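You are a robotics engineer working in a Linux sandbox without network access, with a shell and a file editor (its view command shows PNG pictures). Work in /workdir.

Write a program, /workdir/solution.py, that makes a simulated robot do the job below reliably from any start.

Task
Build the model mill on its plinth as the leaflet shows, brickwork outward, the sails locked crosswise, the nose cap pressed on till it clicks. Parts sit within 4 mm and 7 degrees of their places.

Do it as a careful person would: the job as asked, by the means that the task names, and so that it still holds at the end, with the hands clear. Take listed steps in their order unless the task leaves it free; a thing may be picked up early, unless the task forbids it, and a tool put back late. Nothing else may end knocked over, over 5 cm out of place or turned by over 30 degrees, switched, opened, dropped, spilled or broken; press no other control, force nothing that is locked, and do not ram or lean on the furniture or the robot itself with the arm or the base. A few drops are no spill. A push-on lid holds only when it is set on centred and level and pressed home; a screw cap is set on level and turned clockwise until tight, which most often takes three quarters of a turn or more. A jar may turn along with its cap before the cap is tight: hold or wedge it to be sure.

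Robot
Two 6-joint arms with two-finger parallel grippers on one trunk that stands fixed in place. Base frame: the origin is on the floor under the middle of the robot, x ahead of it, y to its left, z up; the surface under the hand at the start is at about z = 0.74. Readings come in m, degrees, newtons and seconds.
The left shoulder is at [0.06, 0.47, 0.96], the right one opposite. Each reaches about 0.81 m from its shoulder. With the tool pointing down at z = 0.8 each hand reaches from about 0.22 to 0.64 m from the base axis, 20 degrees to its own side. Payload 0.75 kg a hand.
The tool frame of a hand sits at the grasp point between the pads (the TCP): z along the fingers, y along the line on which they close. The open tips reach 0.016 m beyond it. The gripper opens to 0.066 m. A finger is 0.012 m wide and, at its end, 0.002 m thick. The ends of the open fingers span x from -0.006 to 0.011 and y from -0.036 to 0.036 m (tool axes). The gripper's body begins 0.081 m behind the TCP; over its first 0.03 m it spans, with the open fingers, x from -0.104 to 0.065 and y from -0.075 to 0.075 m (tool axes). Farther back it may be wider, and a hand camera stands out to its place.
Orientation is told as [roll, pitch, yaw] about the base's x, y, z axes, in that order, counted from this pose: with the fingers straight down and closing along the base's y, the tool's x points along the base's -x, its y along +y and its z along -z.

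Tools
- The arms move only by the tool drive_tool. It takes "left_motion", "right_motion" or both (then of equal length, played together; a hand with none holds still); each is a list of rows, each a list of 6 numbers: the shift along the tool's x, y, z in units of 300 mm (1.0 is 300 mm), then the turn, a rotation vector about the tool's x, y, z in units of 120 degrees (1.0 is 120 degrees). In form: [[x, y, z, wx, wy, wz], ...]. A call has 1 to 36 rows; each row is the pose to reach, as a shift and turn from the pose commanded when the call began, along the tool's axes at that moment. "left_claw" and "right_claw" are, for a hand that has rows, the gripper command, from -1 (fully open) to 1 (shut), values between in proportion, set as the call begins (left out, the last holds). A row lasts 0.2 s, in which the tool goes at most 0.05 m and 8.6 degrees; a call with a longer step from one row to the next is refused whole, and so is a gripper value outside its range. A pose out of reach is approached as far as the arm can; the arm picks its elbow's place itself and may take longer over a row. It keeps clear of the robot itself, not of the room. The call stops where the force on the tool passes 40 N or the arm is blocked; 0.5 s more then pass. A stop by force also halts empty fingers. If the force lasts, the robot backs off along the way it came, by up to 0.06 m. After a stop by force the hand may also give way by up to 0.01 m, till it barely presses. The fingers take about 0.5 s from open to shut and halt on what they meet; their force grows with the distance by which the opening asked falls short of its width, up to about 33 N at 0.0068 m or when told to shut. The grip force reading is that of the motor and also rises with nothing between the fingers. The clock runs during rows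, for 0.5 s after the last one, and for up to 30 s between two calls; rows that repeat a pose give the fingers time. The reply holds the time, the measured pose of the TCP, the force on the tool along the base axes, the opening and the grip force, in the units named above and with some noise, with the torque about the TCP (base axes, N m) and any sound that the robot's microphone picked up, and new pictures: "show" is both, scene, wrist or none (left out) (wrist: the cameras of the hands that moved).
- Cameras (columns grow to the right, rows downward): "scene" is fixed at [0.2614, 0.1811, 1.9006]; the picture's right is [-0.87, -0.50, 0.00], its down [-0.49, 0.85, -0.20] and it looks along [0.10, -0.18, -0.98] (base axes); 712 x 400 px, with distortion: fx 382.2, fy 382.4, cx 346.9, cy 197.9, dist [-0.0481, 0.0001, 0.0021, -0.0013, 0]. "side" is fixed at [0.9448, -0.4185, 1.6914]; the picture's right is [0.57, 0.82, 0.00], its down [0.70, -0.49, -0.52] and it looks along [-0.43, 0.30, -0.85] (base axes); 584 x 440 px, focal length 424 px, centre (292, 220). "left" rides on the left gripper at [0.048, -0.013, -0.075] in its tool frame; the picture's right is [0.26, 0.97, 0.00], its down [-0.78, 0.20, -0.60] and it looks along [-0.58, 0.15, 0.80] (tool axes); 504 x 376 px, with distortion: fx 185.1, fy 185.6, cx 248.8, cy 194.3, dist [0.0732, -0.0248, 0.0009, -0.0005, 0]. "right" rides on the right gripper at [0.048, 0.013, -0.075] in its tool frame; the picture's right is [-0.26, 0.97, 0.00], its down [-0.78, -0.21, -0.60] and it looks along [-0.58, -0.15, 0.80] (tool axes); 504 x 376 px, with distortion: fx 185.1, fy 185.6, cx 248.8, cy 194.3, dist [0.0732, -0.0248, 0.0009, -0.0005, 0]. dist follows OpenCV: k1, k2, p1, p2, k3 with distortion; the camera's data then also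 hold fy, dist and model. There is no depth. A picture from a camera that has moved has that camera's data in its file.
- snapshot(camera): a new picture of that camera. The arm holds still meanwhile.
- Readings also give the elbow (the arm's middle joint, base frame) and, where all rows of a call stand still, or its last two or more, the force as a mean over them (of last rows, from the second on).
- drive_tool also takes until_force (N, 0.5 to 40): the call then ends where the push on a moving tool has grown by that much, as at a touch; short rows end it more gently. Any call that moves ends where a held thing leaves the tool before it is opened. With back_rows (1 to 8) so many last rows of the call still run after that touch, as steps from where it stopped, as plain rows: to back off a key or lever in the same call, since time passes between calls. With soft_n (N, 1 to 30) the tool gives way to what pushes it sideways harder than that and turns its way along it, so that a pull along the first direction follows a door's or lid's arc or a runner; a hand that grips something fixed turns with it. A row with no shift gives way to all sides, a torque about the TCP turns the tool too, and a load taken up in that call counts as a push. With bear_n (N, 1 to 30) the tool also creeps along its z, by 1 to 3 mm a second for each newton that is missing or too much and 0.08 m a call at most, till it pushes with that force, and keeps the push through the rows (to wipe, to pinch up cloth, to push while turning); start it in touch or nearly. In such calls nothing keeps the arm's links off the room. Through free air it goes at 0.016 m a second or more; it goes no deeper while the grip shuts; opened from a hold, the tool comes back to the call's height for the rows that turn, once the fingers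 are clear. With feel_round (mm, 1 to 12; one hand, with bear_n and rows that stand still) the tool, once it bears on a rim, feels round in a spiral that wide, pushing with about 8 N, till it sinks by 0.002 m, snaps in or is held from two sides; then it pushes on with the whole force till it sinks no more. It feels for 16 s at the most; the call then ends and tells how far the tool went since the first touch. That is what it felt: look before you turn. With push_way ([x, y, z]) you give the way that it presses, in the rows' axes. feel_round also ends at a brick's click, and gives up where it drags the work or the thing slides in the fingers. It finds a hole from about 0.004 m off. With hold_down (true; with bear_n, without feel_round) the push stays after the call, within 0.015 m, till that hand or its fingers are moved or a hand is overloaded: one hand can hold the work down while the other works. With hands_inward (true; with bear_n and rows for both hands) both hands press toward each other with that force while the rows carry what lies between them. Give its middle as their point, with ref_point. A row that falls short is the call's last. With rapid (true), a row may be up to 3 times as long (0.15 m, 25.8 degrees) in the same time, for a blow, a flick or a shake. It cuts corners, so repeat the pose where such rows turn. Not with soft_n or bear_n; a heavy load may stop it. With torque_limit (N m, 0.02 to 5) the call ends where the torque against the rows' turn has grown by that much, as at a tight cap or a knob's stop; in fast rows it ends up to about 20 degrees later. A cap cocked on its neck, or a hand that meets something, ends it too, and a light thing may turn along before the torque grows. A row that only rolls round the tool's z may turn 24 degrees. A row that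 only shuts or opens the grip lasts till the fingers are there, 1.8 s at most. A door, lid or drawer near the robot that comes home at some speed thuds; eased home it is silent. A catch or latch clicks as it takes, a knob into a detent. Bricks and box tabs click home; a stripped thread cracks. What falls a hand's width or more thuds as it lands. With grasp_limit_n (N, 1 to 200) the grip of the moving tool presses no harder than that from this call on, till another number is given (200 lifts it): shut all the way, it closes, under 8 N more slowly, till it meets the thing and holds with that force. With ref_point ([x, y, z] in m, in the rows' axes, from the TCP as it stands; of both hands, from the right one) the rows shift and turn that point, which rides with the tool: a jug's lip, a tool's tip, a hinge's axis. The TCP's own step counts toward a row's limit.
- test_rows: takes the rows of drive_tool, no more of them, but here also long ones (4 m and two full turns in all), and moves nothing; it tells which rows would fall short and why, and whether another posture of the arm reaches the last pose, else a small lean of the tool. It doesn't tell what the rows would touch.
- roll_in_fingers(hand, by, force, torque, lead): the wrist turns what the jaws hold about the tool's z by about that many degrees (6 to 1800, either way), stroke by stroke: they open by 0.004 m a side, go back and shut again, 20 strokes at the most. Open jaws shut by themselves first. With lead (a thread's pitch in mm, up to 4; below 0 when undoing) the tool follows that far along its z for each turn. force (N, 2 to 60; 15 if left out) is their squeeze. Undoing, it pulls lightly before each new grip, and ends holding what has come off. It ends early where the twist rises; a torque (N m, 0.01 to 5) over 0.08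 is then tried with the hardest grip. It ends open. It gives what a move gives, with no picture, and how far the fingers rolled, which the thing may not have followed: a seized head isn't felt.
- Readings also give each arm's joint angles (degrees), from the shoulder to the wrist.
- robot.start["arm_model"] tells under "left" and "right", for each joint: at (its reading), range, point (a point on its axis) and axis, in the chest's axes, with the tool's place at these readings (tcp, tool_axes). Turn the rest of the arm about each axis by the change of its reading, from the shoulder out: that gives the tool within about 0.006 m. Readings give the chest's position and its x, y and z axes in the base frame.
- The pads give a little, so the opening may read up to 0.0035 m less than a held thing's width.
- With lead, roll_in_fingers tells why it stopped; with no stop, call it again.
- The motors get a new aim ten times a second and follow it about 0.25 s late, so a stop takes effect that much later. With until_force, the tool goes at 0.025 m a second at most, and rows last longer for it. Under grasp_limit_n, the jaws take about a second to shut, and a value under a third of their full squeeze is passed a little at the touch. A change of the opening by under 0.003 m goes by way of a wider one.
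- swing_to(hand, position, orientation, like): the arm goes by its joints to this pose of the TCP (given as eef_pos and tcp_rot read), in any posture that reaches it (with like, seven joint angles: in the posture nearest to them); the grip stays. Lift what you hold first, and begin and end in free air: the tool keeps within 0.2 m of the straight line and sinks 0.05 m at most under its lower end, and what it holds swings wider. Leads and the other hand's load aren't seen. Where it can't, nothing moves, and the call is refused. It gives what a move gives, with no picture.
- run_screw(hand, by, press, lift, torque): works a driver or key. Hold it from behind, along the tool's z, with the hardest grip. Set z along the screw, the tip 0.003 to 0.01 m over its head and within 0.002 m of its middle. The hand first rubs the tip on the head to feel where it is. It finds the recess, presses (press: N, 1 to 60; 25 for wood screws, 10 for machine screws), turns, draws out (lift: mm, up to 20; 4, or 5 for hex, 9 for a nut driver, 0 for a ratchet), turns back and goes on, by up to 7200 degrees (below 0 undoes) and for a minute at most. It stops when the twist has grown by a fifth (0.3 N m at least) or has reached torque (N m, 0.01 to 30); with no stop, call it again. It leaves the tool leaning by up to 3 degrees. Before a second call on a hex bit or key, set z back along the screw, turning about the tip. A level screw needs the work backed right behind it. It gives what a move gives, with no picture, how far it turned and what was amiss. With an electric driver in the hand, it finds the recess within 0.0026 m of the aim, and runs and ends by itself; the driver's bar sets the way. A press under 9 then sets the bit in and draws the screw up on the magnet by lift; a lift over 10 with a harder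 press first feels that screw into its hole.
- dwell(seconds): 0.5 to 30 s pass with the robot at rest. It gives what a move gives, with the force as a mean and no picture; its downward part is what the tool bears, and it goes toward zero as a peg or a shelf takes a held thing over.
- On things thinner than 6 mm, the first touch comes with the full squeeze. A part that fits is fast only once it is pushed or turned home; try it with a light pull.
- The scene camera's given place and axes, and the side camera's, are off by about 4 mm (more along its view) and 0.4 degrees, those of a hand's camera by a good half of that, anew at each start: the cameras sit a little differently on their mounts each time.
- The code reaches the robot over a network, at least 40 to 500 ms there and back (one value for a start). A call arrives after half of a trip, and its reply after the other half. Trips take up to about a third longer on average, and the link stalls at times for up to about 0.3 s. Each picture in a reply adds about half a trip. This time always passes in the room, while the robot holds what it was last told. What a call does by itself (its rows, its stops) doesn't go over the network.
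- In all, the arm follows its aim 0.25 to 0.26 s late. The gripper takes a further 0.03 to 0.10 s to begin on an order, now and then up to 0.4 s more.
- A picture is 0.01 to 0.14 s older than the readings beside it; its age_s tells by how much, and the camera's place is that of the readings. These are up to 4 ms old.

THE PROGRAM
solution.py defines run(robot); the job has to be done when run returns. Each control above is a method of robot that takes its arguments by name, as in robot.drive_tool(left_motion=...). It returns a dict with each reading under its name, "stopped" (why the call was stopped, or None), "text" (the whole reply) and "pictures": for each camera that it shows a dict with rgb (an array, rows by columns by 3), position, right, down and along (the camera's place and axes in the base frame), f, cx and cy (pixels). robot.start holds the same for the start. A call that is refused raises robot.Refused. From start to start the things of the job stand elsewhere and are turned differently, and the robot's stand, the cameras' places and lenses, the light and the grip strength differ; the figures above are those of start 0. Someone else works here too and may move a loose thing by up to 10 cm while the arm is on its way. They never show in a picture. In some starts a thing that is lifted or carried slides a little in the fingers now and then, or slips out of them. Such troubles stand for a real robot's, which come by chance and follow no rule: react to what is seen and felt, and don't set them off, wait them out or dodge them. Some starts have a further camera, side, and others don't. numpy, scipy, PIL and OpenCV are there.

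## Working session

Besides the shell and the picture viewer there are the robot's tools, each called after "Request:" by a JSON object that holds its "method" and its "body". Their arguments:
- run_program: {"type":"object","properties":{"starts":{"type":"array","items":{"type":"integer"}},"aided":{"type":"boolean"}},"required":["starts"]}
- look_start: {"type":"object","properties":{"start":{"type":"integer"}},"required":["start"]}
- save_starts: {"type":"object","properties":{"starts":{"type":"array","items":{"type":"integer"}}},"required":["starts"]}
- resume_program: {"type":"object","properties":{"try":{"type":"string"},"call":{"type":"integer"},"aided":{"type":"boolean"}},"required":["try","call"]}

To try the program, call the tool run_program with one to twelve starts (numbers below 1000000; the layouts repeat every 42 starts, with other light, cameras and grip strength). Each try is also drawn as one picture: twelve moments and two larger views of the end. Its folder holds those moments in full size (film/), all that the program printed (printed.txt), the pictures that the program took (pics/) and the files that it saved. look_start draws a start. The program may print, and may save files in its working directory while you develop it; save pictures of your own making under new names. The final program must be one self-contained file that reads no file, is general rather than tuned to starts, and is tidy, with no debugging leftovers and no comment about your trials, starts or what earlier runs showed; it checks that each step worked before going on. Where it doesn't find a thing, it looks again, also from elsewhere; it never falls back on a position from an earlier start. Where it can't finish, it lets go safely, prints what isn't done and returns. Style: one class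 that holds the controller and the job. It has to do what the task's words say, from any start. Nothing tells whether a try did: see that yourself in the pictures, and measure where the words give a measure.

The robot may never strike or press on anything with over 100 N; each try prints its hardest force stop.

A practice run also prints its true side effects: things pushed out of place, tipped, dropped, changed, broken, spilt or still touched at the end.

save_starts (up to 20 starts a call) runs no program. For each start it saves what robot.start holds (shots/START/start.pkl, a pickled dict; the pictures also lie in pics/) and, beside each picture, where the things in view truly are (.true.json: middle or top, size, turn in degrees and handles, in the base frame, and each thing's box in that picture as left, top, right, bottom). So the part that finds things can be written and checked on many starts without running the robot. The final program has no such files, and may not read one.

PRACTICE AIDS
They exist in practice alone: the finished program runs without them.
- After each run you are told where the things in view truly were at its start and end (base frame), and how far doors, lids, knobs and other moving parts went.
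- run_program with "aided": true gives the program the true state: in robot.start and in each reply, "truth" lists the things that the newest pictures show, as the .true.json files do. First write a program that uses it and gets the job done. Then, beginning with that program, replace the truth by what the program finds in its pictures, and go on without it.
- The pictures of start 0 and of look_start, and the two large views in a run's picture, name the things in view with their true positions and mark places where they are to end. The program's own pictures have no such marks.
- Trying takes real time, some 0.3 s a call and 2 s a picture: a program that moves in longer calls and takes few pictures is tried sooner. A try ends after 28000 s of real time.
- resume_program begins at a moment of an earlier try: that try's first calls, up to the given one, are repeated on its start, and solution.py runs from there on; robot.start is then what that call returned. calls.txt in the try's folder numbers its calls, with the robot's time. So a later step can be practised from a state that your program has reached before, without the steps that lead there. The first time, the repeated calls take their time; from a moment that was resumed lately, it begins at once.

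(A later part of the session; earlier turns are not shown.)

```bash
cd /workdir; cat src/d_arm.py src/g_search.py src/z_end.py; cat dev/devcls.py; cat mk.py; cat ed.py
```

```text
# ---------------------------------------------------------------- arms

LINKS = np.array([[0, 0, 0], [0, 0, 0], [0.05955, 0, 0.3], [0, 0, 0.3], [0, 0, 0], [0, 0, 0.1998]])
JOINT_AXES = (2, 1, 1, 2, 1, 2)
LOWEST, HIGHEST = np.array([[-150, -29, 22, -166, 17, -166], [150, 70.3, 168, 166, 120, 166]]) * DEG
FARTHEST_AIM = np.array([174, 69.8, 176, 174, 125, 174]) * DEG
PINCH = np.array([3.5, 0, 13]) * MM
POINTING_DOWN = np.diag([-1.0, 1.0, -1.0])
WIDEST, EMPTY_GAP = 66 * MM, 0.7 * MM
DROOP = np.array([0, 0.165, 0.184, 0.7, 0.35, 4]) * DEG  # for each N m of the arm's own weight
GIVE = np.array([1.1, 0.18, 0.2, 0.65, 1.2, 4]) * DEG  # for each N m of a push
PLAY = spread(0.35, 0.08)
EFFORT = np.array([0.3, 0.3, 0.2, 0.25, 0.25, 0.25])
# Balls along the arm: shares of the shoulder's, elbow's and wrist's places, and radius.
LIMBS = np.array([[0, k / 5, 1 - k / 5, 0.05] for k in (1, 2, 3, 4)] + [[0, 1, 0, 0.07], [0.3, 0.7, 0, 0.06]])


def joint_frames(shoulder, joints):
    """The frames after each joint, the last being the tool's; joints may hold many postures."""
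    frame, frames = pose(shoulder), []
    for link, axis, angle in zip(LINKS, JOINT_AXES, np.moveaxis(joints, -1, 0)):
        a, b = (axis + 1) % 3, (axis + 2) % 3
        step = np.tile(pose(link), np.shape(angle) + (1, 1))
        step[..., a, a] = step[..., b, b] = np.cos(angle)
        step[..., b, a], step[..., a, b] = np.sin(angle), -np.sin(angle)
        frame = frame @ step
        frames.append(frame)
    return frames


def joints_for(shoulder, tools):
    """Joint angles for tool poses, elbow up; not a number where they are out of reach."""
    upper, lower, bend = np.linalg.norm(LINKS[2]), LINKS[3, 2], np.arctan2(LINKS[2, 0], LINKS[2, 2])
    x, y, z = np.moveaxis(tools[..., :3, 3] - LINKS[5, 2] * tools[..., :3, 2] - shoulder, -1, 0)
    reach, slope = np.sqrt(x * x + y * y + z * z), np.arctan2(np.hypot(x, y), z)
    with np.errstate(invalid="ignore"):
        first = slope - np.arccos((upper ** 2 + reach ** 2 - lower ** 2) / (2 * upper * reach)) - bend
        second = slope + np.arccos((lower ** 2 + reach ** 2 - upper ** 2) / (2 * lower * reach))
    outward = unit(np.stack([x, y, 0 * z], -1))
    forearm = frames_of(0 * outward, np.cross(Z, outward), outward * np.sin(second)[..., None] + Z * np.cos(second)[..., None])
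    wrist = np.swapaxes(forearm[..., :3, :3], -1, -2) @ tools[..., :3, :3]
    return np.stack([np.arctan2(y, x), first, second - first, np.arctan2(wrist[..., 1, 2], wrist[..., 0, 2]),
                     np.arccos(np.clip(wrist[..., 2, 2], -1, 1)), np.arctan2(wrist[..., 2, 1], -wrist[..., 2, 0])], -1)


def posture_cost(joints):
    """Nothing for an easy posture, more toward the ends of the joints' ranges, infinite beyond them."""
    room = np.minimum(joints - LOWEST, HIGHEST - joints)
    cost = (np.maximum(1 - room / (np.array([10, 7, 20, 12, 12, 12]) * DEG), 0) ** 2).sum(-1) * 3
    return np.where((room > 0).all(-1), cost, np.inf)


def tool_rates(frames):
    """The tool's twist, in its own axes, for a turn of each joint."""
    back = inverse(frames[-1])
    return np.stack([adjoint(back @ frame)[:, 3 + axis] for frame, axis in zip(frames, JOINT_AXES)], 1)


def weight_torques(frames):
    masses = ((1, 0.79, (0.01, 0, 0.2)), (2, 0.32, (0, 0, 0.1)), (3, 0.41, (0, 0, -0.05)),
              (4, 0.12, (0, 0, 0.047)), (5, 0.6, (-0.015, 0, -0.085)))
    torques = np.zeros(6)
    for link, mass, centre in masses:
        for joint in range(link + 1):
            lever, axis = carry(frames[link], np.array(centre)) - frames[joint][:3, 3], frames[joint][:3, JOINT_AXES[joint]]
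            torques[joint] += 9.81 * mass * (lever[0] * axis[1] - lever[1] * axis[0])
    return torques


def finger_outline(side, gap=0.0):
    """Solids and marks of one finger, in the tool's axes."""
    def inner(x, z):
        return x, side * (gap / MM / 2 - 0.2 + 7.3 * (14.7 - z) / 72), z

    def slab(*corners):
        return np.array([point for x, z, thick in corners for point in (inner(x, z), (x, side * (gap / MM / 2 + thick), z))])

    blade = slab((-1.1, 15.9, 1.4), (9, 15.9, 1.4), (20.2, -41.3, 27.1), (-19.9, -54.3, 21.9), (-27.5, -58.3, 21.9), (12, -58.3, 22))
    knuckle = slab(*[(18.9 + x, z - 49.8, 25.9) for x, z, _ in circle(17.6, 0)])
    carriage = slab(*[(x, z, 32) for x in (-18.3, 19.4) for z in (-58.3, -70.3)])
    window = np.array([inner(*at) for at in ((-16.7, -55.3), (2.8, -1.8), (11, -43), (20.2, -52.9), (19.1, -55.3))])
    return [blade, knuckle, carriage], [(window, -Y * side)]


def jaws_model():
    (solids, marks), (more_solids, more_marks) = (finger_outline(side, WIDEST) for side in (1, -1))
    return fixture(solids + more_solids, marks + more_marks, pitch=0.7)


def hand_balls():
    """Balls that wrap a shut hand with some room to spare, and the way each moves as the fingers open."""
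    balls = []
    for depth, side in itertools.product((1.2, 3.8, 7, 11, 16, 22, 29, 38, 49, 62), (-1, 1)):
        radius = 0.9 + 0.16 * depth
        for x in np.linspace(radius - 1.1 - 0.34 * depth, 9 - radius + 0.26 * depth, 4 if depth < 20 else 3):
            balls.append((x, side * (0.1 * depth + radius), 16 - depth, radius + 0.8 + 0.08 * depth, side / 2 / MM))
    balls += [(0, y, -89, 33, 0) for y in (-42, -14, 14, 42)] + [(*corner, 21, 0) for corner in box(22, 124, (-97, -80))]
    balls += [(43, -10, -88, 30, 0), (43, 10, -88, 30, 0), (-90, 0, -122, 42, 0), (-55, 0, -122, 40, 0)]
    balls += [(0, 0, -125, 50, 0), (-5, 0, -165, 50, 0), (-5, 0, -200, 54, 0)]
    balls = np.array(balls) * MM
    return balls[:, :4], np.outer(balls[:, 4], [0, 1, 0, 0])


SHUT_HAND, HAND_OPENING = hand_balls()


def hand_at(tools, gap, load=np.zeros((0, 4))):
    """The balls of a hand and of what it holds, for one or many tool poses and openings."""
    balls = np.vstack([SHUT_HAND, load]) + np.multiply.outer(gap, np.vstack([HAND_OPENING, 0 * load]))
    centres = carry_each(tools, balls[..., :3])
    return np.concatenate([centres, np.broadcast_to(balls[..., 3:], centres.shape[:-1] + (1,))], -1)


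def least_gap(balls, others):
    """The least distance between each set of balls and one other set."""
    centres, points = balls[..., :3].astype(np.float32), others[:, :3].astype(np.float32)
    squares = (centres ** 2).sum(-1)[..., None] - 2 * centres @ points.T + (points ** 2).sum(-1)
    return ((np.sqrt(np.maximum(squares, 0)) - others[:, 3].astype(np.float32)).min(-1) - balls[..., 3]).min(-1)


# ---------------------------------------------------------------- grasps

STANDOFF, LIFT = 35 * MM, 30 * MM
# A part that is hard to get at is taken askew or by the very tips: the slant, and how much less deep.
MAKESHIFTS = np.array([(slant * DEG, less * MM) for slant in (0, -9, 9, -18, 18, -27, 27, -36, 36) for less in (0, 2)])
LET_FALL = 4 * MM  # a part that is laid down may be let go this far up, if the fingertips are in the way
MEETING_PLACES = np.array([(-110, y, z) for y in (-110, -40, 30) for z in (100, 160)]) * MM  # over the mat
TAIL_GRIP, TAIL_HEIGHT = np.array([53.9, 0, 35.8]) * MM, 47.5 * MM  # where the head is held against the cap's push
PASSING, LAYING = 5.0, 4.0  # costs of handing a part over, and of laying it down or taking it up again


def opening(width):
    return np.minimum(width + 13 * MM, WIDEST)


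def crowding(gaps, balls):
    """The cost of the gaps that a set of balls leaves to its surroundings."""
    costs = 2 * np.maximum(1 - gaps / (0.3 * balls[..., 3] + 3 * MM), 0) ** 2
    return np.where((gaps > -0.9 * MM).all(-1), costs.max(-1) + 0.1 * costs.sum(-1), np.inf)


def makeshift(tools, widths, slant, less):
    """Grasps with the line of closing slanted, and so much deeper that both fingers still reach."""
    tools = tools @ pose(PINCH, X * slant) @ pose(-PINCH - Z * less)
    return shifted(tools, tools[..., :3, 2] * np.expand_dims(widths, -1) * abs(np.sin(slant)) / 2)


def straddles(model, tools, widths):
    balls = np.hstack([hand_at(tools @ place(z=-back), widths) for back in (-1, 15)])
    return gaps_to(model, np.eye(4), balls.reshape(-1, 4), 5 * MM).reshape(len(tools), -1).min(1)


def grasps_of(model):
    """The ways to hold a part: the tool's poses in the part's axes, with their widths and costs."""
    if model.grasps is None:
        found = []
        for (point, line, width, cost), side in itertools.product(model.grips, (1, -1)):
            ways = rotation(np.outer(np.arange(0, 360, 15) * DEG, line)) @ (X if line[2] else Z)
            found += [(tool @ pose(-PINCH), width * MM, cost) for tool in frames_of(np.array(point) * MM, line * side, ways)]
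        tools, widths, costs = map(np.array, zip(*found))
        fine = np.minimum(straddles(model, tools, widths), straddles(model, tools, opening(widths))) > -1.3 * MM
        tools, widths, costs = tools[fine], widths[fine], costs[fine]
        rooms = np.array([straddles(model, makeshift(tools, widths, *how), opening(widths)) for how in MAKESHIFTS])
        x, _, z = carry_each(np.linalg.inv(tools), model.points).T
        bites = 17 * MM - np.where(np.abs(x - PINCH[0]) < 9 * MM, z, PINCH[2]).min(0) - MAKESHIFTS[:, 1:]
        twisting = np.where(widths < 7 * MM, bites / (5 * MM), 1)  # a deep bite askew jams a thin part in its holder
        extras = (twisting * MAKESHIFTS[:, :1] / (14 * DEG)) ** 2 + (MAKESHIFTS[:, 1:] / (1.2 * MM)) ** 2
        extras = np.where(rooms > np.minimum(rooms[0] - 0.3 * MM, MM), extras, np.inf)
        model.grasps = Record(tools=tools, widths=widths, costs=costs, extras=extras, passing=None)
    return model.grasps


def passing_costs(model, tool, width):
    """The cost of handing a part, held so, to each grasp of the other hand, for each likeness."""
    grasps = grasps_of(model)
    takers = inverse(tool) @ model.likenesses[:, None] @ grasps.tools
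    spacing = np.linalg.norm(carry_each(takers, PINCH[None])[..., 0, :] - PINCH, axis=-1) + np.abs(grasps.widths - width) / 2
    worth = (takers[..., 2, 2] < 0.4) & (spacing > 14 * MM)
    costs = np.full(worth.shape, np.inf)
    widths = np.broadcast_to(grasps.widths, worth.shape)[worth]
    gaps = least_gap(hand_at(takers[worth], widths + 6 * MM), hand_at(np.eye(4), width + 6 * MM))
    costs[worth] = np.where(gaps > 4 * MM, PASSING + 5 * np.maximum(1 - gaps / (20 * MM), 0) ** 2, np.inf)
    return costs + grasps.costs


def laying_costs(model, tools, widths, letting_go):
    """The cost of laying a part down, or taking it up, for each way it can rest, each likeness and each grasp;
    and which way is up then in the part's axes, for a part may be let go at a tilt from which it falls back."""
    def height(ups):
        return -(ups @ (model.corners - model.balance).T).min(-1)

    tools = model.likenesses[:, None] @ tools
    balls, backward = hand_at(shifted(tools, -model.balance), opening(widths)), -tools[..., :3, 2]
    tilts = np.arange(0, 71 if letting_go else 21, 10)[:, None, None, None] * DEG
    lowest, results = height(np.array(model.rests)[:, 2]).min(), []
    for rest in model.rests:
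        up, wobbly = rest[2], height(unit(circle(1, 1)) @ rest).min() < height(rest[2])
        ups = unit(up * np.cos(tilts) + unit(backward - up * (backward @ up)[..., None]) * np.sin(tilts))
        heights = height(ups)
        falls_back = np.logical_and.accumulate(np.diff(heights, axis=0) > 0)[1:] | (tilts[:-2, ..., 0] == 0)
        gaps = np.sum(balls[..., :3] * ups[..., None, :], -1) - balls[..., 3] + heights[..., None] + 2 * MM
        costs = LAYING + (heights - heights[0]) / (5 * MM) + 1 - np.sum(backward * ups, -1)
        costs += crowding(gaps + LET_FALL * letting_go, balls) + letting_go * (heights[0] / lowest - 1 + 7 * wobbly)
        costs = np.where(falls_back, costs[:-2], np.inf)
        results.append((costs.min(0), np.take_along_axis(ups, costs.argmin(0)[None, ..., None], 0)[0]))
    return map(np.array, zip(*results))
    # ------------------------------------------------------------ finding things

    def find_mat(self):
        """Finds the green plinth and the mat that it stands on; the mat's pose then anchors the estimate."""
        spots = level_grid((0.2, 0.85), (-0.45, 0.45), 5 * MM) + Z * (TABLE_HEIGHT + MAT_THICKNESS)
        for camera in (self.cameras + [arm.camera for arm in self.arms]) * 2:
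            view = self.snapshot(camera)
            green = look_up(view, tint_of(view, ("green",)), project(view, carry(inverse(view.pose), spots + PLINTH_ON_MAT[:3, 3])))
            guess = pose(spots.reshape(-1, 3)[np.argmax(cv2.blur(np.float32(green), (30, 30)))]) @ PLINTH_ON_MAT
            fit = align(self.plinth.model, [self.sight(view, guess, self.plinth)], np.diag(spread(np.array([6, 6, 1]), np.array([0.1, 0.1, 2])) ** 2), self.random)
            if fit.score > DOUBTFUL:
                guess = guess @ fit.move @ inverse(PLINTH_ON_MAT)
                fit = align(self.mat.model, [self.sight(view, guess, self.mat)], np.diag(spread(np.array([3, 3, 1]), np.array([0.1, 0.1, 1])) ** 2), self.random)
                self.put(self.mat, guess @ fit.move, spread(0, 0))
                self.put(self.plinth, self.mat.value @ PLINTH_ON_MAT, spread(np.array([0.6, 0.6, 0.3]), np.array([0.1, 0.1, 0.4])))
                self.room = [(shape(SURROUNDINGS, pitch=500), self.mat.value), (shape(ROBOT_STAND, pitch=500), np.eye(4))]
                self.track(view, self.mat, needed=DOUBTFUL)
                return
        raise Trouble("the plinth was not found")

    def guesses(self, view, thing, frames, shifts, tolerance):
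        """For each pose, its best shift and how well the picture bears that out; the best come first."""
        back, blockers, tint, found = inverse(view.pose), self.sight(view, frames[0], thing)[2], tint_of(view, thing.model.colours), []
        for frame in frames:
            edges = visible_edges(view, thing.model, back @ frame, blockers, 110)
            pixels = project(view, np.float32(carry(back @ frame, edges.points) + (shifts @ back[:3, :3].T)[:, None]))
            scores = edge_support(view, edges, pixels, tolerance, tint) @ edges.weight / (edges.weight.sum() + 4)
            found.append((scores.max(), shifted(frame, shifts[scores.argmax()])))
        return sorted(found, key=lambda guess: -guess[0])

    def find_leaflet(self, views):
        """Places the leaflet's easel, which the arms have to keep clear of; unseen, it is taken to be close by."""
        frames = [self.mat.value @ place(240, 0, -11, yaw) for yaw in range(-18, 19, 3)]
        shifts = level_grid((-0.07, 0.09), (-0.18, 0.18), 7 * MM).reshape(-1, 3)
        best = DOUBTFUL, self.mat.value @ place(190, 0, -11)
        for _, guess in [guess for view in views for guess in self.guesses(view, self.leaflet, frames, shifts, 3)[:2]]:
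            fit = align(self.leaflet.model, [self.sight(view, guess, self.leaflet) for view in views], np.diag(spread(4, 1) ** 2), self.random)
            best = max(best, (fit.score, guess @ fit.move), key=lambda choice: choice[0])
        self.put(self.leaflet, best[1], spread(0, 0))
< truncated lines 246-275 >
...2].min()))]
                for shift in np.array([0 * X, X, -X, Y, -Y]) * 0.6 * reach if uneven else ():
                    new = come_to_rest(model, shifted(frame, shift), ground)
                    if all(np.abs(carry(new - old, model.corners)[:, 2]).max() > 5 * MM for old in kept):
                        kept.append(new)
                frames += kept
        return frames, uneven

    def unexplained(self, view, thing):
        """The pixels that show none of the other known things."""
        free = np.ones(view.rgb.shape[:2], np.uint8)
        bare = 1 if thing.model.colours[0] == "white" else 2  # the mat's label counts as bare mat unless the thing is white too
        for other, frame in view.fingers + self.blockers(view, thing):
            for solid in other.solids[bare if other is self.mat.model else 0:]:
                corners = carry(frame, solid)
                if corners[:, 2].min() > 0:
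                    cv2.fillConvexPoly(free, cv2.convexHull(np.int32(project(view, corners))), 0)
        return cv2.erode(free, np.ones((3, 3), np.uint8), iterations=2 if view.camera.holder else 1)

    def likely_spots(self, thing, views, count):
        """Places on the table where the pictures show the thing's colour among edges, and no known thing."""
        model, pitch = thing.model, 5 * MM
        spots = carry(self.mat.value, level_grid(*TABLE_AREA, pitch))
        heights = self.ground(spots.reshape(-1, 3), thing).reshape(spots.shape[:2])
        spots[..., 2] = cv2.medianBlur(np.float32(heights), 5) + (model.high - model.low).min() / 2
        total, weights = 0, 0.05
        for view in views:
            points = carry(inverse(view.pose), spots)
            pixels, scale = project(view, points), view.focal[0] / np.linalg.norm(points, axis=2)
            seen = in_sight(Record(**{**vars(view), "fingers": []}), points.reshape(-1, 3), []).reshape(scale.shape)
            steep = np.maximum(unit(view.pose[:3, 3] - spots)[..., 2], 0) ** 2
            free = self.unexplained(view, thing)
            weight = seen * look_up(view, free, pixels) * np.minimum(scale * MM, 1) * steep
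            distances = np.array([cv2.distanceTransform(layer | 1 - free, cv2.DIST_L2, 3) for layer in edge_distances(view)])
            busy = np.mean(look_up(view, distances, pixels, slice(None)) < 0.8 * scale * min(model.radius, 30 * MM) + 1, 0)
            total = total + weight * busy ** 3 * look_up(view, tint_of(view, model.colours[:1]), pixels) / 255
            weights = weights + weight
        likelihood = cv2.GaussianBlur(np.float32(total / weights), (0, 0), 0.3 * model.radius / pitch, borderType=cv2.BORDER_CONSTANT)
        room = self.clearance(np.insert(spots.reshape(-1, 1, 3), 3, 0, 2), [thing, self.mat], furniture=False)
        likelihood[room.reshape(scale.shape) < 0.5 * min(model.radius, 24 * MM)] *= 0.5
        likelihood[(np.abs(carry(inverse(self.leaflet.value), spots) - 0.2 * X) < 0.21).all(2)] = 0
        for spot in thing.false_spots:
            likelihood[np.linalg.norm(spots - spot, axis=2) < 25 * MM] *= 0.2
        self.likelihood = likelihood.copy()  # DEV
        for _ in range(count):
            best = np.unravel_index(likelihood.argmax(), likelihood.shape)
            if likelihood[best] > 0.02:
                yield spots[best]
            likelihood[np.linalg.norm(spots - spots[best], axis=2) < max(model.radius, 30 * MM)] = 0

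    def judge(self, thing, guess, deviations, views):
        """Refines a guess in the pictures that show it best; gives its score and pose."""
        model = thing.model
        sights = [self.sight(view, guess, thing) for view in self.best_views(thing, carry(guess, model.centre), views)]
        factor = adjoint(pose(model.centre, guess[:3, :3].T)) * deviations
        fit = align(model, sights, factor @ factor.T, self.random)
        frame = guess @ fit.move
        paint = paint_match(model, [self.sight(view, frame, thing) for view in views if model.patches])
        for other in self.things():
            if other is not thing:
                inside = depth_outside(model.planes, carry(inverse(frame) @ self.where(other), other.model.skin)) < -3.5 * MM
                if inside.sum() > 2 or np.linalg.norm(carry(frame, model.centre) - self.middle(other)) < 9 * MM:
                    return 0, frame
        return fit.score * (0.3 + 0.7 * paint) * fit.length / (fit.length + 10), frame

    def best_views(self, thing, centre, views):
        def worth(view):
            points = carry(inverse(view.pose), centre + box(1, 1, (0, 0.5)) * thing.model.radius)
            return np.mean(in_sight(view, points, self.sight(view, pose(centre), thing)[2])) ** 2 * view.focal[0] / np.linalg.norm(points[0])

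        worths = np.array([worth(view) for view in views])
        return [views[k] for k in np.argsort(-worths)[:3] if worths[k] > 0.3 * worths.max()]

    def identify(self, thing, spot, views):
        """The best of the ways in which the thing may lie at about that spot: its score and pose."""
        model, best = thing.model, (0, None)
        reach = max(0.4 * model.radius, 13 * MM)
        frames, uneven = self.ways_to_lie(thing, spot, reach)
        deviations = spread(3, np.array([5, 5, 6])) if uneven else spread(np.array([3, 3, 1.5]), np.array([2.5, 2.5, 6]))
        masks = {view: self.unexplained(view, thing) for view in self.best_views(thing, spot, views)}
        for view in list(masks)[:1]:
            tolerance = max(2.5, 0.14 * model.radius * view.focal[0] / np.linalg.norm(spot - view.pose[:3, 3]))
            guesses = self.guesses(view, thing, frames, level_grid((-reach, reach), (-reach, reach), reach / 5).reshape(-1, 3), tolerance)
            tried = []
            for score, guess in guesses:
                if score > max(0.2, 0.7 * guesses[0][0]) and len(tried) < 8:
                    if all(np.trace(np.swapaxes(old @ model.likenesses, 1, 2)[:, :3, :3] @ guess[:3, :3], 0, 1, 2).max() < 2.86 for old in tried):
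                        tried.append(guess)
                        score, frame = self.judge(thing, guess, deviations, views)
                        new = max(look_up(seen, mask, project(seen, carry(inverse(seen.pose) @ frame, model.skin))).mean()
                                  for seen, mask in masks.items())
                        best = max(best, (score * min(new / 0.6, 1), frame), key=lambda choice: choice[0])
        return best

    def find(self, thing, views, needed, anywhere):
        """Looks for a part in the pictures: in its holders, then all over the table."""
        choices = [self.judge(thing, self.mat.value @ holder, spread(1.5, 1.5), views) for holder in thing.holders]
        choices = [(score + 0.1, frame) for score, frame in choices if score > DOUBTFUL] + [(0, None)]
        for spot in self.likely_spots(thing, views, 5) if anywhere and max(score for score, _ in choices) < SURE + 0.1 else ():
            choices.append(self.identify(thing, spot, views))
            if choices[-1][0] > SURE + 0.2:
                break
        score, frame = max(choices, key=lambda choice: choice[0])
        thing.score = score  # DEV
        if score > needed:
            self.put(thing, frame, spread(2, min(0.1 / thing.model.radius, 5)))

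    def find_missing(self, views):
        """Looks for the large parts first; they then help to place the pictures in which the rest is sought."""
        for thing in sorted(self.parts, key=lambda thing: (len(thing.holders) < 4, -thing.model.radius)):
            if not thing.known and thing.model.radius > 30 * MM:
                self.find(thing, views, SURE + 0.1, anywhere=len(thing.holders) < 4)
        self.study_again(views)
        for thing in sorted(self.parts, key=lambda thing: -thing.model.radius):
            if not thing.known:
                self.find(thing, views, SURE - 0.1, anywhere=True)

    def look_over(self, spots, distance):
        """Pictures of places on the table from above, each by the hand on that side."""
        views = []
        for spot in spots:
            arm = self.arms[int(spot[1] < self.mat.value[1, 3] / 2)]
            if np.linalg.norm((self.other(arm).tool[:3, 3] - spot)[:2]) < 0.25:
                self.go_home(self.other(arm))
            if self.face(arm, spot, [distance, distance + 0.04], lambda ways: 5 * (1 - ways[:, 2])):
                views.append(self.look(arm.camera))
        return views

    def survey(self):
        for arm in self.arms:
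            self.regain_aim(arm)
            self.calibrate_camera(arm)
            self.go_home(arm)
        self.find_mat()
        self.find_leaflet([self.look(camera) for camera in self.cameras])
        views = [self.look(camera) for camera in self.cameras]
        for arm in self.arms:
            for way in ((0, 0.3, 1), (-1, -0.3, 0.7), (0.2, 1, 0.6), (-0.6, 0.6, 1)):
                way = unit(np.multiply(way, (1, arm.side, 1)))
                if self.face(arm, self.plinth.value[:3, 3], [0.11, 0.14], lambda ways: 6 * (1 - ways @ way)):
                    self.look(arm.camera)
            views += self.look_over(carry(self.mat.value, np.array([(x, y * arm.side, 0) for x, y in SURVEY]) * MM), 0.17)
            self.go_home(arm)
            self.calibrate_camera(arm)
        self.views = views  # DEV
        self.find_missing(views)

    def search(self, thing):
        """Looks for a lost part: at likely spots, then all over the table, from where it last was outward."""
        for arm in self.arms:
            self.go_home(arm)
            if not arm.load:
                self.set_gap(arm, WIDEST)
        last = np.r_[self.middle(thing)[:2], self.mat.value[2, 3]]
        views = [self.look(camera) for camera in self.cameras]
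        everywhere = carry(self.mat.value, np.array([(x, y * side, 0) for x, y in SURVEY for side in (1, -1)]) * MM)
        for spots in [*self.likely_spots(thing, views, 3), last], everywhere:
            for spot in sorted(spots, key=lambda spot: np.linalg.norm(spot - last)):
                views += self.look_over([spot], 0.15)
                self.find(thing, views[-2:], SURE + 0.1, anywhere=True)
                if thing.known:
                    return
        self.find(thing, views, SURE - 0.1, anywhere=True)
        if not thing.known:
            raise Trouble(f"the {thing.name} was not found")


def run(robot):
    MillBuilder(robot).build()
def short(t): return ''.join(w[:4] for w in t.name.replace('window ','').split())
def vec(v): return '['+' '.join(f'{x:.1f}' for x in v)+']'
class Dev(MillBuilder):
    def say(s,*a): log(f'[{s.robot.n} t{s.robot.t:.0f} c{time.process_time():.0f}]',*a)
    def study(s,v,*f,**k):
        v=super().study(v,*f,**k);s.say('  look',v.camera.name[0],' '.join(f'{short(t)}:{x:.2f}'.replace('0.','.') for t,x in v.scores.items() if t in f or x<SURE or t is s.mat))
        if not os.environ.get('OFFLINE') and (f or not hasattr(v,'saved')):
            v.saved=1;os.makedirs('ov',exist_ok=True);cv2.imwrite(f'ov/{v.n:04d}.jpg',overlay(s,v,2,set(v.scores)|set(f)))
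        return v
    def snapshot(s,c):
        v=super().snapshot(c);v.n=s.robot.n;return v
    def note(s,r): s.last=r;super().note(r)
    def report(s,w,k):
        if w=='pushed':s.pushed=mmdeg(twist_between(k.seat,s.where(k.thing)))[:3];return
        a=k.thing.holder;o=[w,vec(mmdeg(s.misfit(k.step,k.thing)))]
        if w=='saw':o+=['read',vec(s.pushed)]
        if w!='lined':o+=['base',vec(mmdeg(twist_between(s.base0,s.built[k.step.base].value)))]
        if w[:2]=='sq':
            b=s.other(a);o=[w,vec(mmdeg(twist_between(k.seat,s.where(k.thing)))),'brace',vec((b.tool-s.braced)[:3,3]*1e3),'F',vec(s.last[a.name+'_wrist_force']),vec(s.last[b.name+'_wrist_force'])]
        s.say(' ',*o)
    def brace(s,a): super().brace(a);s.braced=a.tool;s.say(' braced gap',f'{a.gap*1e3:.1f}',vec(a.joints/DEG))
    def fit(s,step,t):
        s.base0=s.built[step.base].value;save_state(s,f'state{s.robot.n:04d}.pkl');s.say(' fit',step.name,t.holder.name,vec(s.postures(t.holder,s.seat(step)@inverse(t.value))/DEG));super().fit(step,t);s.say('DONE',step.name)
    def inspect(s,t):
        try:super().inspect(t)
        finally:
            if hasattr(s,'inspected'):s.say(' inspect',t.name,f'{s.inspected[0]:.2f}',vec(mmdeg(twist_between(s.inspected[2],t.value))),'at',s.spot(t));del s.inspected
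    def spot(s,t): return vec(carry(inverse(s.mat.value),s.middle(t))*1e3)+' up '+vec(s.where(t)[2,:3])
    def take(s,arm,t,g):
        s.say(' take',arm.name,t.name,f'cost {s.plan_cost[0]:.1f} w {g[1]*1e3:.0f} slant {g[2]/DEG:.0f} at',vec(carry(g[0],PINCH)*1e3),'dir',vec(g[0][:3,2]))
        try:super().take(arm,t,g)
        finally:s.say(' took gap',f'{getattr(s,"gripped",0)*1e3:.1f} {arm.gap*1e3:.1f}',vec(mmdeg(twist_between(g[0]@pose(PINCH),inverse(t.value)@pose(PINCH)))) if t.holder is arm else '')
    def add(s,step):
        s.say('STEP',step.name);save_state(s,f'state{s.robot.n:04d}.pkl');return super().add(step)
    def change_grasp(s,t,f,tk): s.say(' change','pass' if tk else 'lay',vec(carry(inverse(s.mat.value),f[:3,3])*1e3),'up',vec(f[2,:3]));super().change_grasp(t,f,tk)
    def recover(s,t): s.say('TROUBLE',t,'/'.join(f.name for f in traceback.extract_tb(t.__traceback__)[3:]));super().recover(t)
    def search(s,t):
        s.say(' search',t.name);save_state(s,f'state{s.robot.n:04d}.pkl');super().search(t);s.say(' found',f'{t.score:.2f}',s.spot(t))
    def survey(s):
        super().survey();s.say('SURVEY',' '.join(f'{short(t)}:{t.score:.2f}'+'?'*(not t.known) for t in s.parts if t.score<.7))
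def guarded(b,f):
    try:f()
    except Exception:log(traceback.format_exc());print('EXC',traceback.format_exc()[-300:])
    b.say('END',len(b.built)-1,list(b.built)[-1],resource.getrusage(0).ru_maxrss//1024)
import sys,glob
def source(final=False):
    P=[open(f).read().strip('\n') for f in sorted(glob.glob('/workdir/src/*.py'))]
    s=''.join(('\n\n' if p.startswith(' ') else '\n\n\n')*(i>0)+p for i,p in enumerate(P))+'\n'
    return ''.join(l for l in s.splitlines(True) if not(final and '# DEV' in l))
if __name__=='__main__':
    a=sys.argv[1:]
    s=source(not a)+''.join(open(f'/workdir/dev/{n}.py').read() for n in (['harness']+a if a else []))
    open('/workdir/solution.py','w').write(s);compile(s,'s','exec');print(len(s.splitlines()),'lines')
import glob
def sub(a,b,f=None):
    F=[g for g in ([f] if f else sorted(glob.glob('/workdir/src/*.py'))) if a in open(g).read()]
    assert len(F)==1,(F,a)
    s=open(F[0]).read();assert s.count(a)==1,(s.count(a),a);open(F[0],'w').write(s.replace(a,b))
def method(name,new):
    import re
    for g in glob.glob('/workdir/src/*.py'):
        s=open(g).read();m=re.search(r'^( *)(@staticmethod\n *)?def '+name+r'\(.*\n(\1 .*\n|\n(?=\n*\1 ))*',s,re.M)
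        if m:open(g,'w').write(s[:m.start()]+new.strip('\n')+'\n'+s[m.end():] if new.strip() else s[:m.start()]+s[m.end():].lstrip('\n'));return
    raise KeyError(name)
```

```bash
cd /workdir; cat dev/harness.py; cat dev/exp_tab.py; cat tmp/fake.py; cat tmp/fk.sh; cat tmp/ro3.py | head -60
```

```text
import pickle,time,os,sys,gzip,resource,traceback
np.set_printoptions(precision=2,suppress=True,linewidth=170)
cv2.setNumThreads(1)
LOGF=None
def log(*a):
    global LOGF
    if LOGF is None: LOGF=sys.stdout if os.environ.get('OFFLINE') else open('log.txt','w',buffering=1)
    print(*a,file=LOGF)
def mmdeg(t): return (t/spread(1,1)).round(1)
class Rec:
    def __init__(s,r):
        s.r=r;s.start=r.start;s.Refused=r.Refused;s.n=0;s.t=0;s.truth={};s.f=open('calls.pkl','wb');s.save('start',{},r.start)
    def save(s,k,kw,r):
        if isinstance(r,dict):
            s.t=r.get('time',s.t);r=dict(r);r['pictures']={c:{**p,'rgb':cv2.imencode('.png',np.asarray(p['rgb'],np.uint8),[cv2.IMWRITE_PNG_COMPRESSION,1])[1]} for c,p in (r.get('pictures') or {}).items()}
            for l in r.get('text','').split('\n'):
                if any(w in l for w in('sound','click','thud','heard')): log('   SOUND',s.n,l)
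        pickle.dump((k,kw,r),s.f);s.f.flush()
    def __getattr__(s,k):
        def call(**kw):
            try:r=getattr(s.r,k)(**kw)
            except s.Refused as e:s.save(k,kw,str(e));log('REFUSED',k,e);raise
            s.n+=1;s.save(k,kw,r);return r
        return call
def load_calls(d):
    L=[];f=open(d+'/calls.pkl','rb')
    while True:
        try:L.append(pickle.load(f))
        except Exception:return L
def unpack(r): return {**r,'pictures':{c:{**p,'rgb':cv2.imdecode(p['rgb'],1)} for c,p in r['pictures'].items()}}
class Diverged(BaseException):pass
class Replay:
    class Refused(Exception):pass
    def __init__(s,d,n=0):
        s.L=[c for c in load_calls(d)];s.start=unpack(s.L[0][2]);s.n=n;s.t=0
        s.i=[i for i,c in enumerate(s.L) if isinstance(c[2],dict)][n]
    def __getattr__(s,k):
        def call(**kw):
            s.i+=1
            if s.i>=len(s.L):raise Diverged('end')
            k0,kw0,r=s.L[s.i]
            if k0!=k or kw0.get('camera')!=kw.get('camera'):raise Diverged(f'call {s.n+1}: {k} {kw.get("camera")} vs {k0} {kw0.get("camera")}')
            if isinstance(r,str):raise s.Refused(r)
            s.n+=1;s.t=r.get('time',s.t);return unpack(r)
        return call
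class Pk(pickle.Pickler):
    def persistent_id(s,o):
        if o is Record:return 'Record'
        if isinstance(o,Record) and id(o) in s.models:return s.models[id(o)]
def model_table(b):
    T={t.name:t.model for t in(b.mat,b.plinth,b.leaflet)};T.update({s.name:s.model for s in b.steps});T.update(f0=b.fingers[0],f1=b.fingers[1]);return T
def save_state(b,fn,**more):
    with open(fn,'wb') as f:
        p=Pk(f,2);p.models={id(m):n for n,m in model_table(b).items()};p.dump({**{k:v for k,v in vars(b).items() if k not in('robot','steps','views')},**more})
def load_state(b,fn):
    T=model_table(b);T['Record']=Record;u=pickle.Unpickler(open(fn,'rb'));u.persistent_load=lambda k:T[k];vars(b).update(u.load())
def slim(v): return Record(**{**vars(v),'image':None,'distances':None,'tints':{}})
def overlay(b,v,sc=2,only=None,crop=None):
    o=cv2.resize((255*(v.rgb[...,::-1]/255)**.75).astype(np.uint8),None,fx=sc,fy=sc,interpolation=cv2.INTER_CUBIC)
    for t in b.things() if only is None else only:
        _,f,bl=b.sight(v,b.where(t),t);e=visible_edges(v,t.model,f,bl,2000)
        for p,ol in zip(e.pixels,e.outline):cv2.circle(o,tuple(np.rint(((p+.5)*sc-.5)*16).astype(int).tolist()),12,(255,0,255) if ol else (255,255,0),-1,cv2.LINE_AA,4)
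    if crop is not None:
        c=project(v,carry(inverse(v.pose),crop[0]));w,h=crop[1:];x,y=np.clip(c-[w,h],0,v.size-[2*w,2*h]);o=o[int(y*sc):int(y*sc)+int(2*h*sc),int(x*sc):int(x*sc)+int(2*w*sc)]
    return o
def montage(I,cols,out):
    h=max(i.shape[0] for i in I);w=max(i.shape[1] for i in I);O=np.zeros((h*((len(I)+cols-1)//cols),w*cols,3),np.uint8)
    for k,i in enumerate(I):O[k//cols*h:k//cols*h+i.shape[0],k%cols*w:k%cols*w+i.shape[1]]=i
    cv2.imwrite(out,O)
def short(t): return ''.join(w[:4] for w in t.name.replace('window ','').split())
class Tab(Dev):
    count=0
    def trial(s,w,g,k):
        to=np.sign(carry(inverse(w.seat),w.arm.shoulder))*[1,1,0];R=w.seat[:3,:3];lean=s.leaning(g,to);d=3.5*MM
        def go(sh,F,lean):
            sh=np.array(sh)*MM;sh[0,2]=2.5*MM
            s.follow(w.arm,s.postures(w.arm,np.array([s.seating(w,g.height-d,pose(x)@lean) for x in sh])),np.array(F)@R.T)
        def circ(n):return rotation(np.outer(np.arange(n)+s.random.uniform(0,6),Z))[:,:,0]
        if k=='A':
            s.line_up(w,g,np.eye(4));u=np.linspace(0,1,24)[:,None];c=circ(24);go(c*(.8+1.4*u),c*.8*u,np.eye(4))
        if k=='B':
            s.line_up(w,g,pose(-to*MM)@lean);s.rub(w,g,d,to,1)
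        if k=='C':
            s.line_up(w,g,pose(-to*1.3*MM)@lean);u=np.r_[0,0,0,.2,.4,.6,.8,1,1,.6,.3,0][:,None];go(to*np.r_[-1.3,-1.3,-1.3,-.8,-.2,.4,1,1.5,1.5,1,.5,.3][:,None],to*u*1.3,lean)
        if k=='D':
            s.line_up(w,g,np.eye(4));r=s.send(w.arm,[w.arm.commanded]*2,bear_n=2,feel_round=5,push_way=(-R[:,2]@w.arm.tool[:3,:3]).tolist());s.say('   felt',' '.join(l for l in r['text'].split('\n') if 'touch' in l or 'felt' in l)[:200])
        if k=='E':
            s.line_up(w,g,pose(-to*MM)@lean);u=np.linspace(0,1,18)[:,None];c=circ(18);go(c*2+to*(2*u-1),c*.3+to*.6*np.sin(u*np.pi*.9),lean)
        if k=='F':
            lean=s.leaning(g,to*X);s.line_up(w,g,pose(-to*X*1.5*MM)@lean);u=np.linspace(0,1,18)[:,None];c=Y*np.sin(np.arange(18)*.75)[:,None];go(c*2+to*X*(3*u-1.5),c*(.4+.8*u)+to*X*.6*np.sin(u*np.pi*.9),lean)
        s.report('pushed',w);a=s.sunk(w,g);b=a
        if a>.8*MM:s.rub(w,g,5.5*MM,0*to,.4);s.report('pushed',w);b=s.sunk(w,g)
        s.say('TRIAL',k,w.step.name.split()[-1],f'{a*1e3:.1f} {b*1e3:.1f}');return b>3.5*MM
    def pass_gate(s,w,g):
        if g.level:
            for i in range(6 if 'rail' in w.step.name else 3):
                s.count+=1;ok=s.trial(w,g,'ABCEF'[s.count%5])
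            if ok:return
        super().pass_gate(w,g)
def run(robot):
    import glob
    n=int(os.getcwd().split('start')[-1]);top=n in(1,5,8,4,6,0)
    b=(Dev if top else Tab)(Rec(robot));b.count=n
    if top:b.steps[5].seat=place(z=54.8);S=[b.steps[5]]+b.steps[10:]
    else:S=b.steps[:10]
    def go():
        old=sorted(glob.glob(f'/workdir/runs/019_start{n}/state*'))
        if old:
            H=[a.home for a in b.arms];load_state(b,old[0]);b.note(b.robot.start)
            for t in b.parts+[b.mat,b.plinth,b.leaflet,b.jaws]:t.base=None;t.freedom=1
            for a,h in zip(b.arms,H):a.home=h;b.regain_aim(a);b.go_home(a)
        else:b.survey()
        if not top:
            for t in b.parts:t.moves_left=0
        for st in S:
            if b.robot.t>1100 or st.base not in b.built:break
            if not b.attempt(lambda:b.robot.t>1250 or b.add(st),3):break
    guarded(b,go)
import sys;sys.path.insert(0,'/workdir/dev');sys.path.insert(0,'/workdir/tmp')
import off
from off import *
from lay import Still
Still.Refused=type('R',(Exception,),{})
class Fake(MillBuilder):
    out=None
    def report(s,*a):pass
    def follow(s,arm,P,*k):
        if not np.isfinite(P).all():raise Trouble('reach')
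        s.note_pose(arm,joint_frames(arm.shoulder,np.array(P[-1]))[-1]);return {'text':'click'}
    def set_gap(s,arm,g): arm.gap=g if g>arm.width else arm.width-MM
    def regain_aim(s,a):pass
    def snapshot(s,c):return Record(pose=s.where(c),scores={})
    def study(s,v,*f,**k):v.scores={t:.9 for t in f};return v
    def study_again(s,*a):pass
    def judge(s,t,g,*a):s.j=getattr(s,'j',0)+1e-7;return .9+s.j,g
    def identify(s,*a):return 0,None
    def press_home(s,w):s.glide(w.arm,s.seating(w,0));s.out+=[f'nowatch {short(w.step)}']*(len(w.cameras)<2)
    def squeeze(s,*a):return {'text':'click'}
    def recover(s,t):s.out.append('!'+str(t).replace('the ','')+'<'+'/'.join(f.name for f in traceback.extract_tb(t.__traceback__)[3:])+'>'*('way' in str(t)) if 'way' in str(t) else '!'+str(t)[:8]);sys.stdout=None;super().recover(t);sys.stdout=sys.__stdout__
    def search(s,t):raise Trouble('lost')
    def take(s,arm,t,g):
        if not t.holder and (s.plan_cost[0]>6 or abs(g[2])>.2):s.out.append(f'{short(t)}:{arm.name[0]}{s.plan_cost[0]:.0f}'+(f'sk{g[2]/DEG:.0f}' if g[2] else '')+f'w{g[1]*1e3:.0f}')
        super().take(arm,t,g)
    def change_grasp(s,t,f,tk):s.out.append('PASS' if tk else 'LAY');super().change_grasp(t,f,tk)
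    def park(s,t):s.out.append('PARK');super().park(t)
def make(n):
    b=Fake(Still(0));load_state(b,f'tmp/{n}.pkl');b.out=[]
    for st,t in zip(b.steps,b.parts):t.moves_left=3*(st.base!='plinth' and len(st.holders)<4);t.doubts=0
    for t in b.parts+[b.mat,b.plinth,b.leaflet,b.jaws]:t.base=None;t.freedom=1
    for a in b.arms:a.home=np.array([-25*a.side,-27,122,0,75,0])*DEG
    for a in b.arms:a.way_back=None;a.width=0;b.follow(a,[a.home])
    return b
if __name__=='__main__':
  for n in sys.argv[1:]:
    b=make(n);t0=time.time()
    for st in b.steps:
        C=[t for t in b.loose_parts(st) if t.known]
        if not C or not b.attempt(lambda:b.add(st),2):
            t=b.arms[0].load or b.arms[1].load
            if t:b.hand_to(t,None);t.known=False
            if not t or t.model is not st.model:t=b.loose_parts(st)[0]
            b.put(t,b.seat(st),spread(0,0));b.built[st.name]=t;b.out+=['FAIL '+short(st)]*bool(C)
    print(n,b.mat.value[:2,3],' '.join(b.out),f'{time.time()-t0:.0f}s',flush=True)
cd /workdir; A=("$@"); H=$(( (${#A[@]}+1)/2 ))
(timeout 570 python3 tmp/fake.py ${A[@]:0:$H} > tmp/o1 2>&1 & timeout 570 python3 tmp/fake.py ${A[@]:$H} > tmp/o2 2>&1; wait); cat tmp/o1 tmp/o2
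import sys;sys.path.insert(0,'/workdir/tmp')
from ro2 import *
def Lj(n=28,s=-.8,ar=1.9,at=1.3,wr=1,wt=1.6,fr=.9,ft=.8,d0=2,d1=4.5,end=0):return G([s,s,ar,ar,wr,fr,at,at,wt,ft*.7,ft*1.3,d0,d1,0,0,1,1,end],n)
for e in sys.argv[1:]:
    print(e)
    for k in (dict(),dict(mis=.25,err=1.)):print('   ',simulate(eval(e),win=(.45,.4),**k))
```

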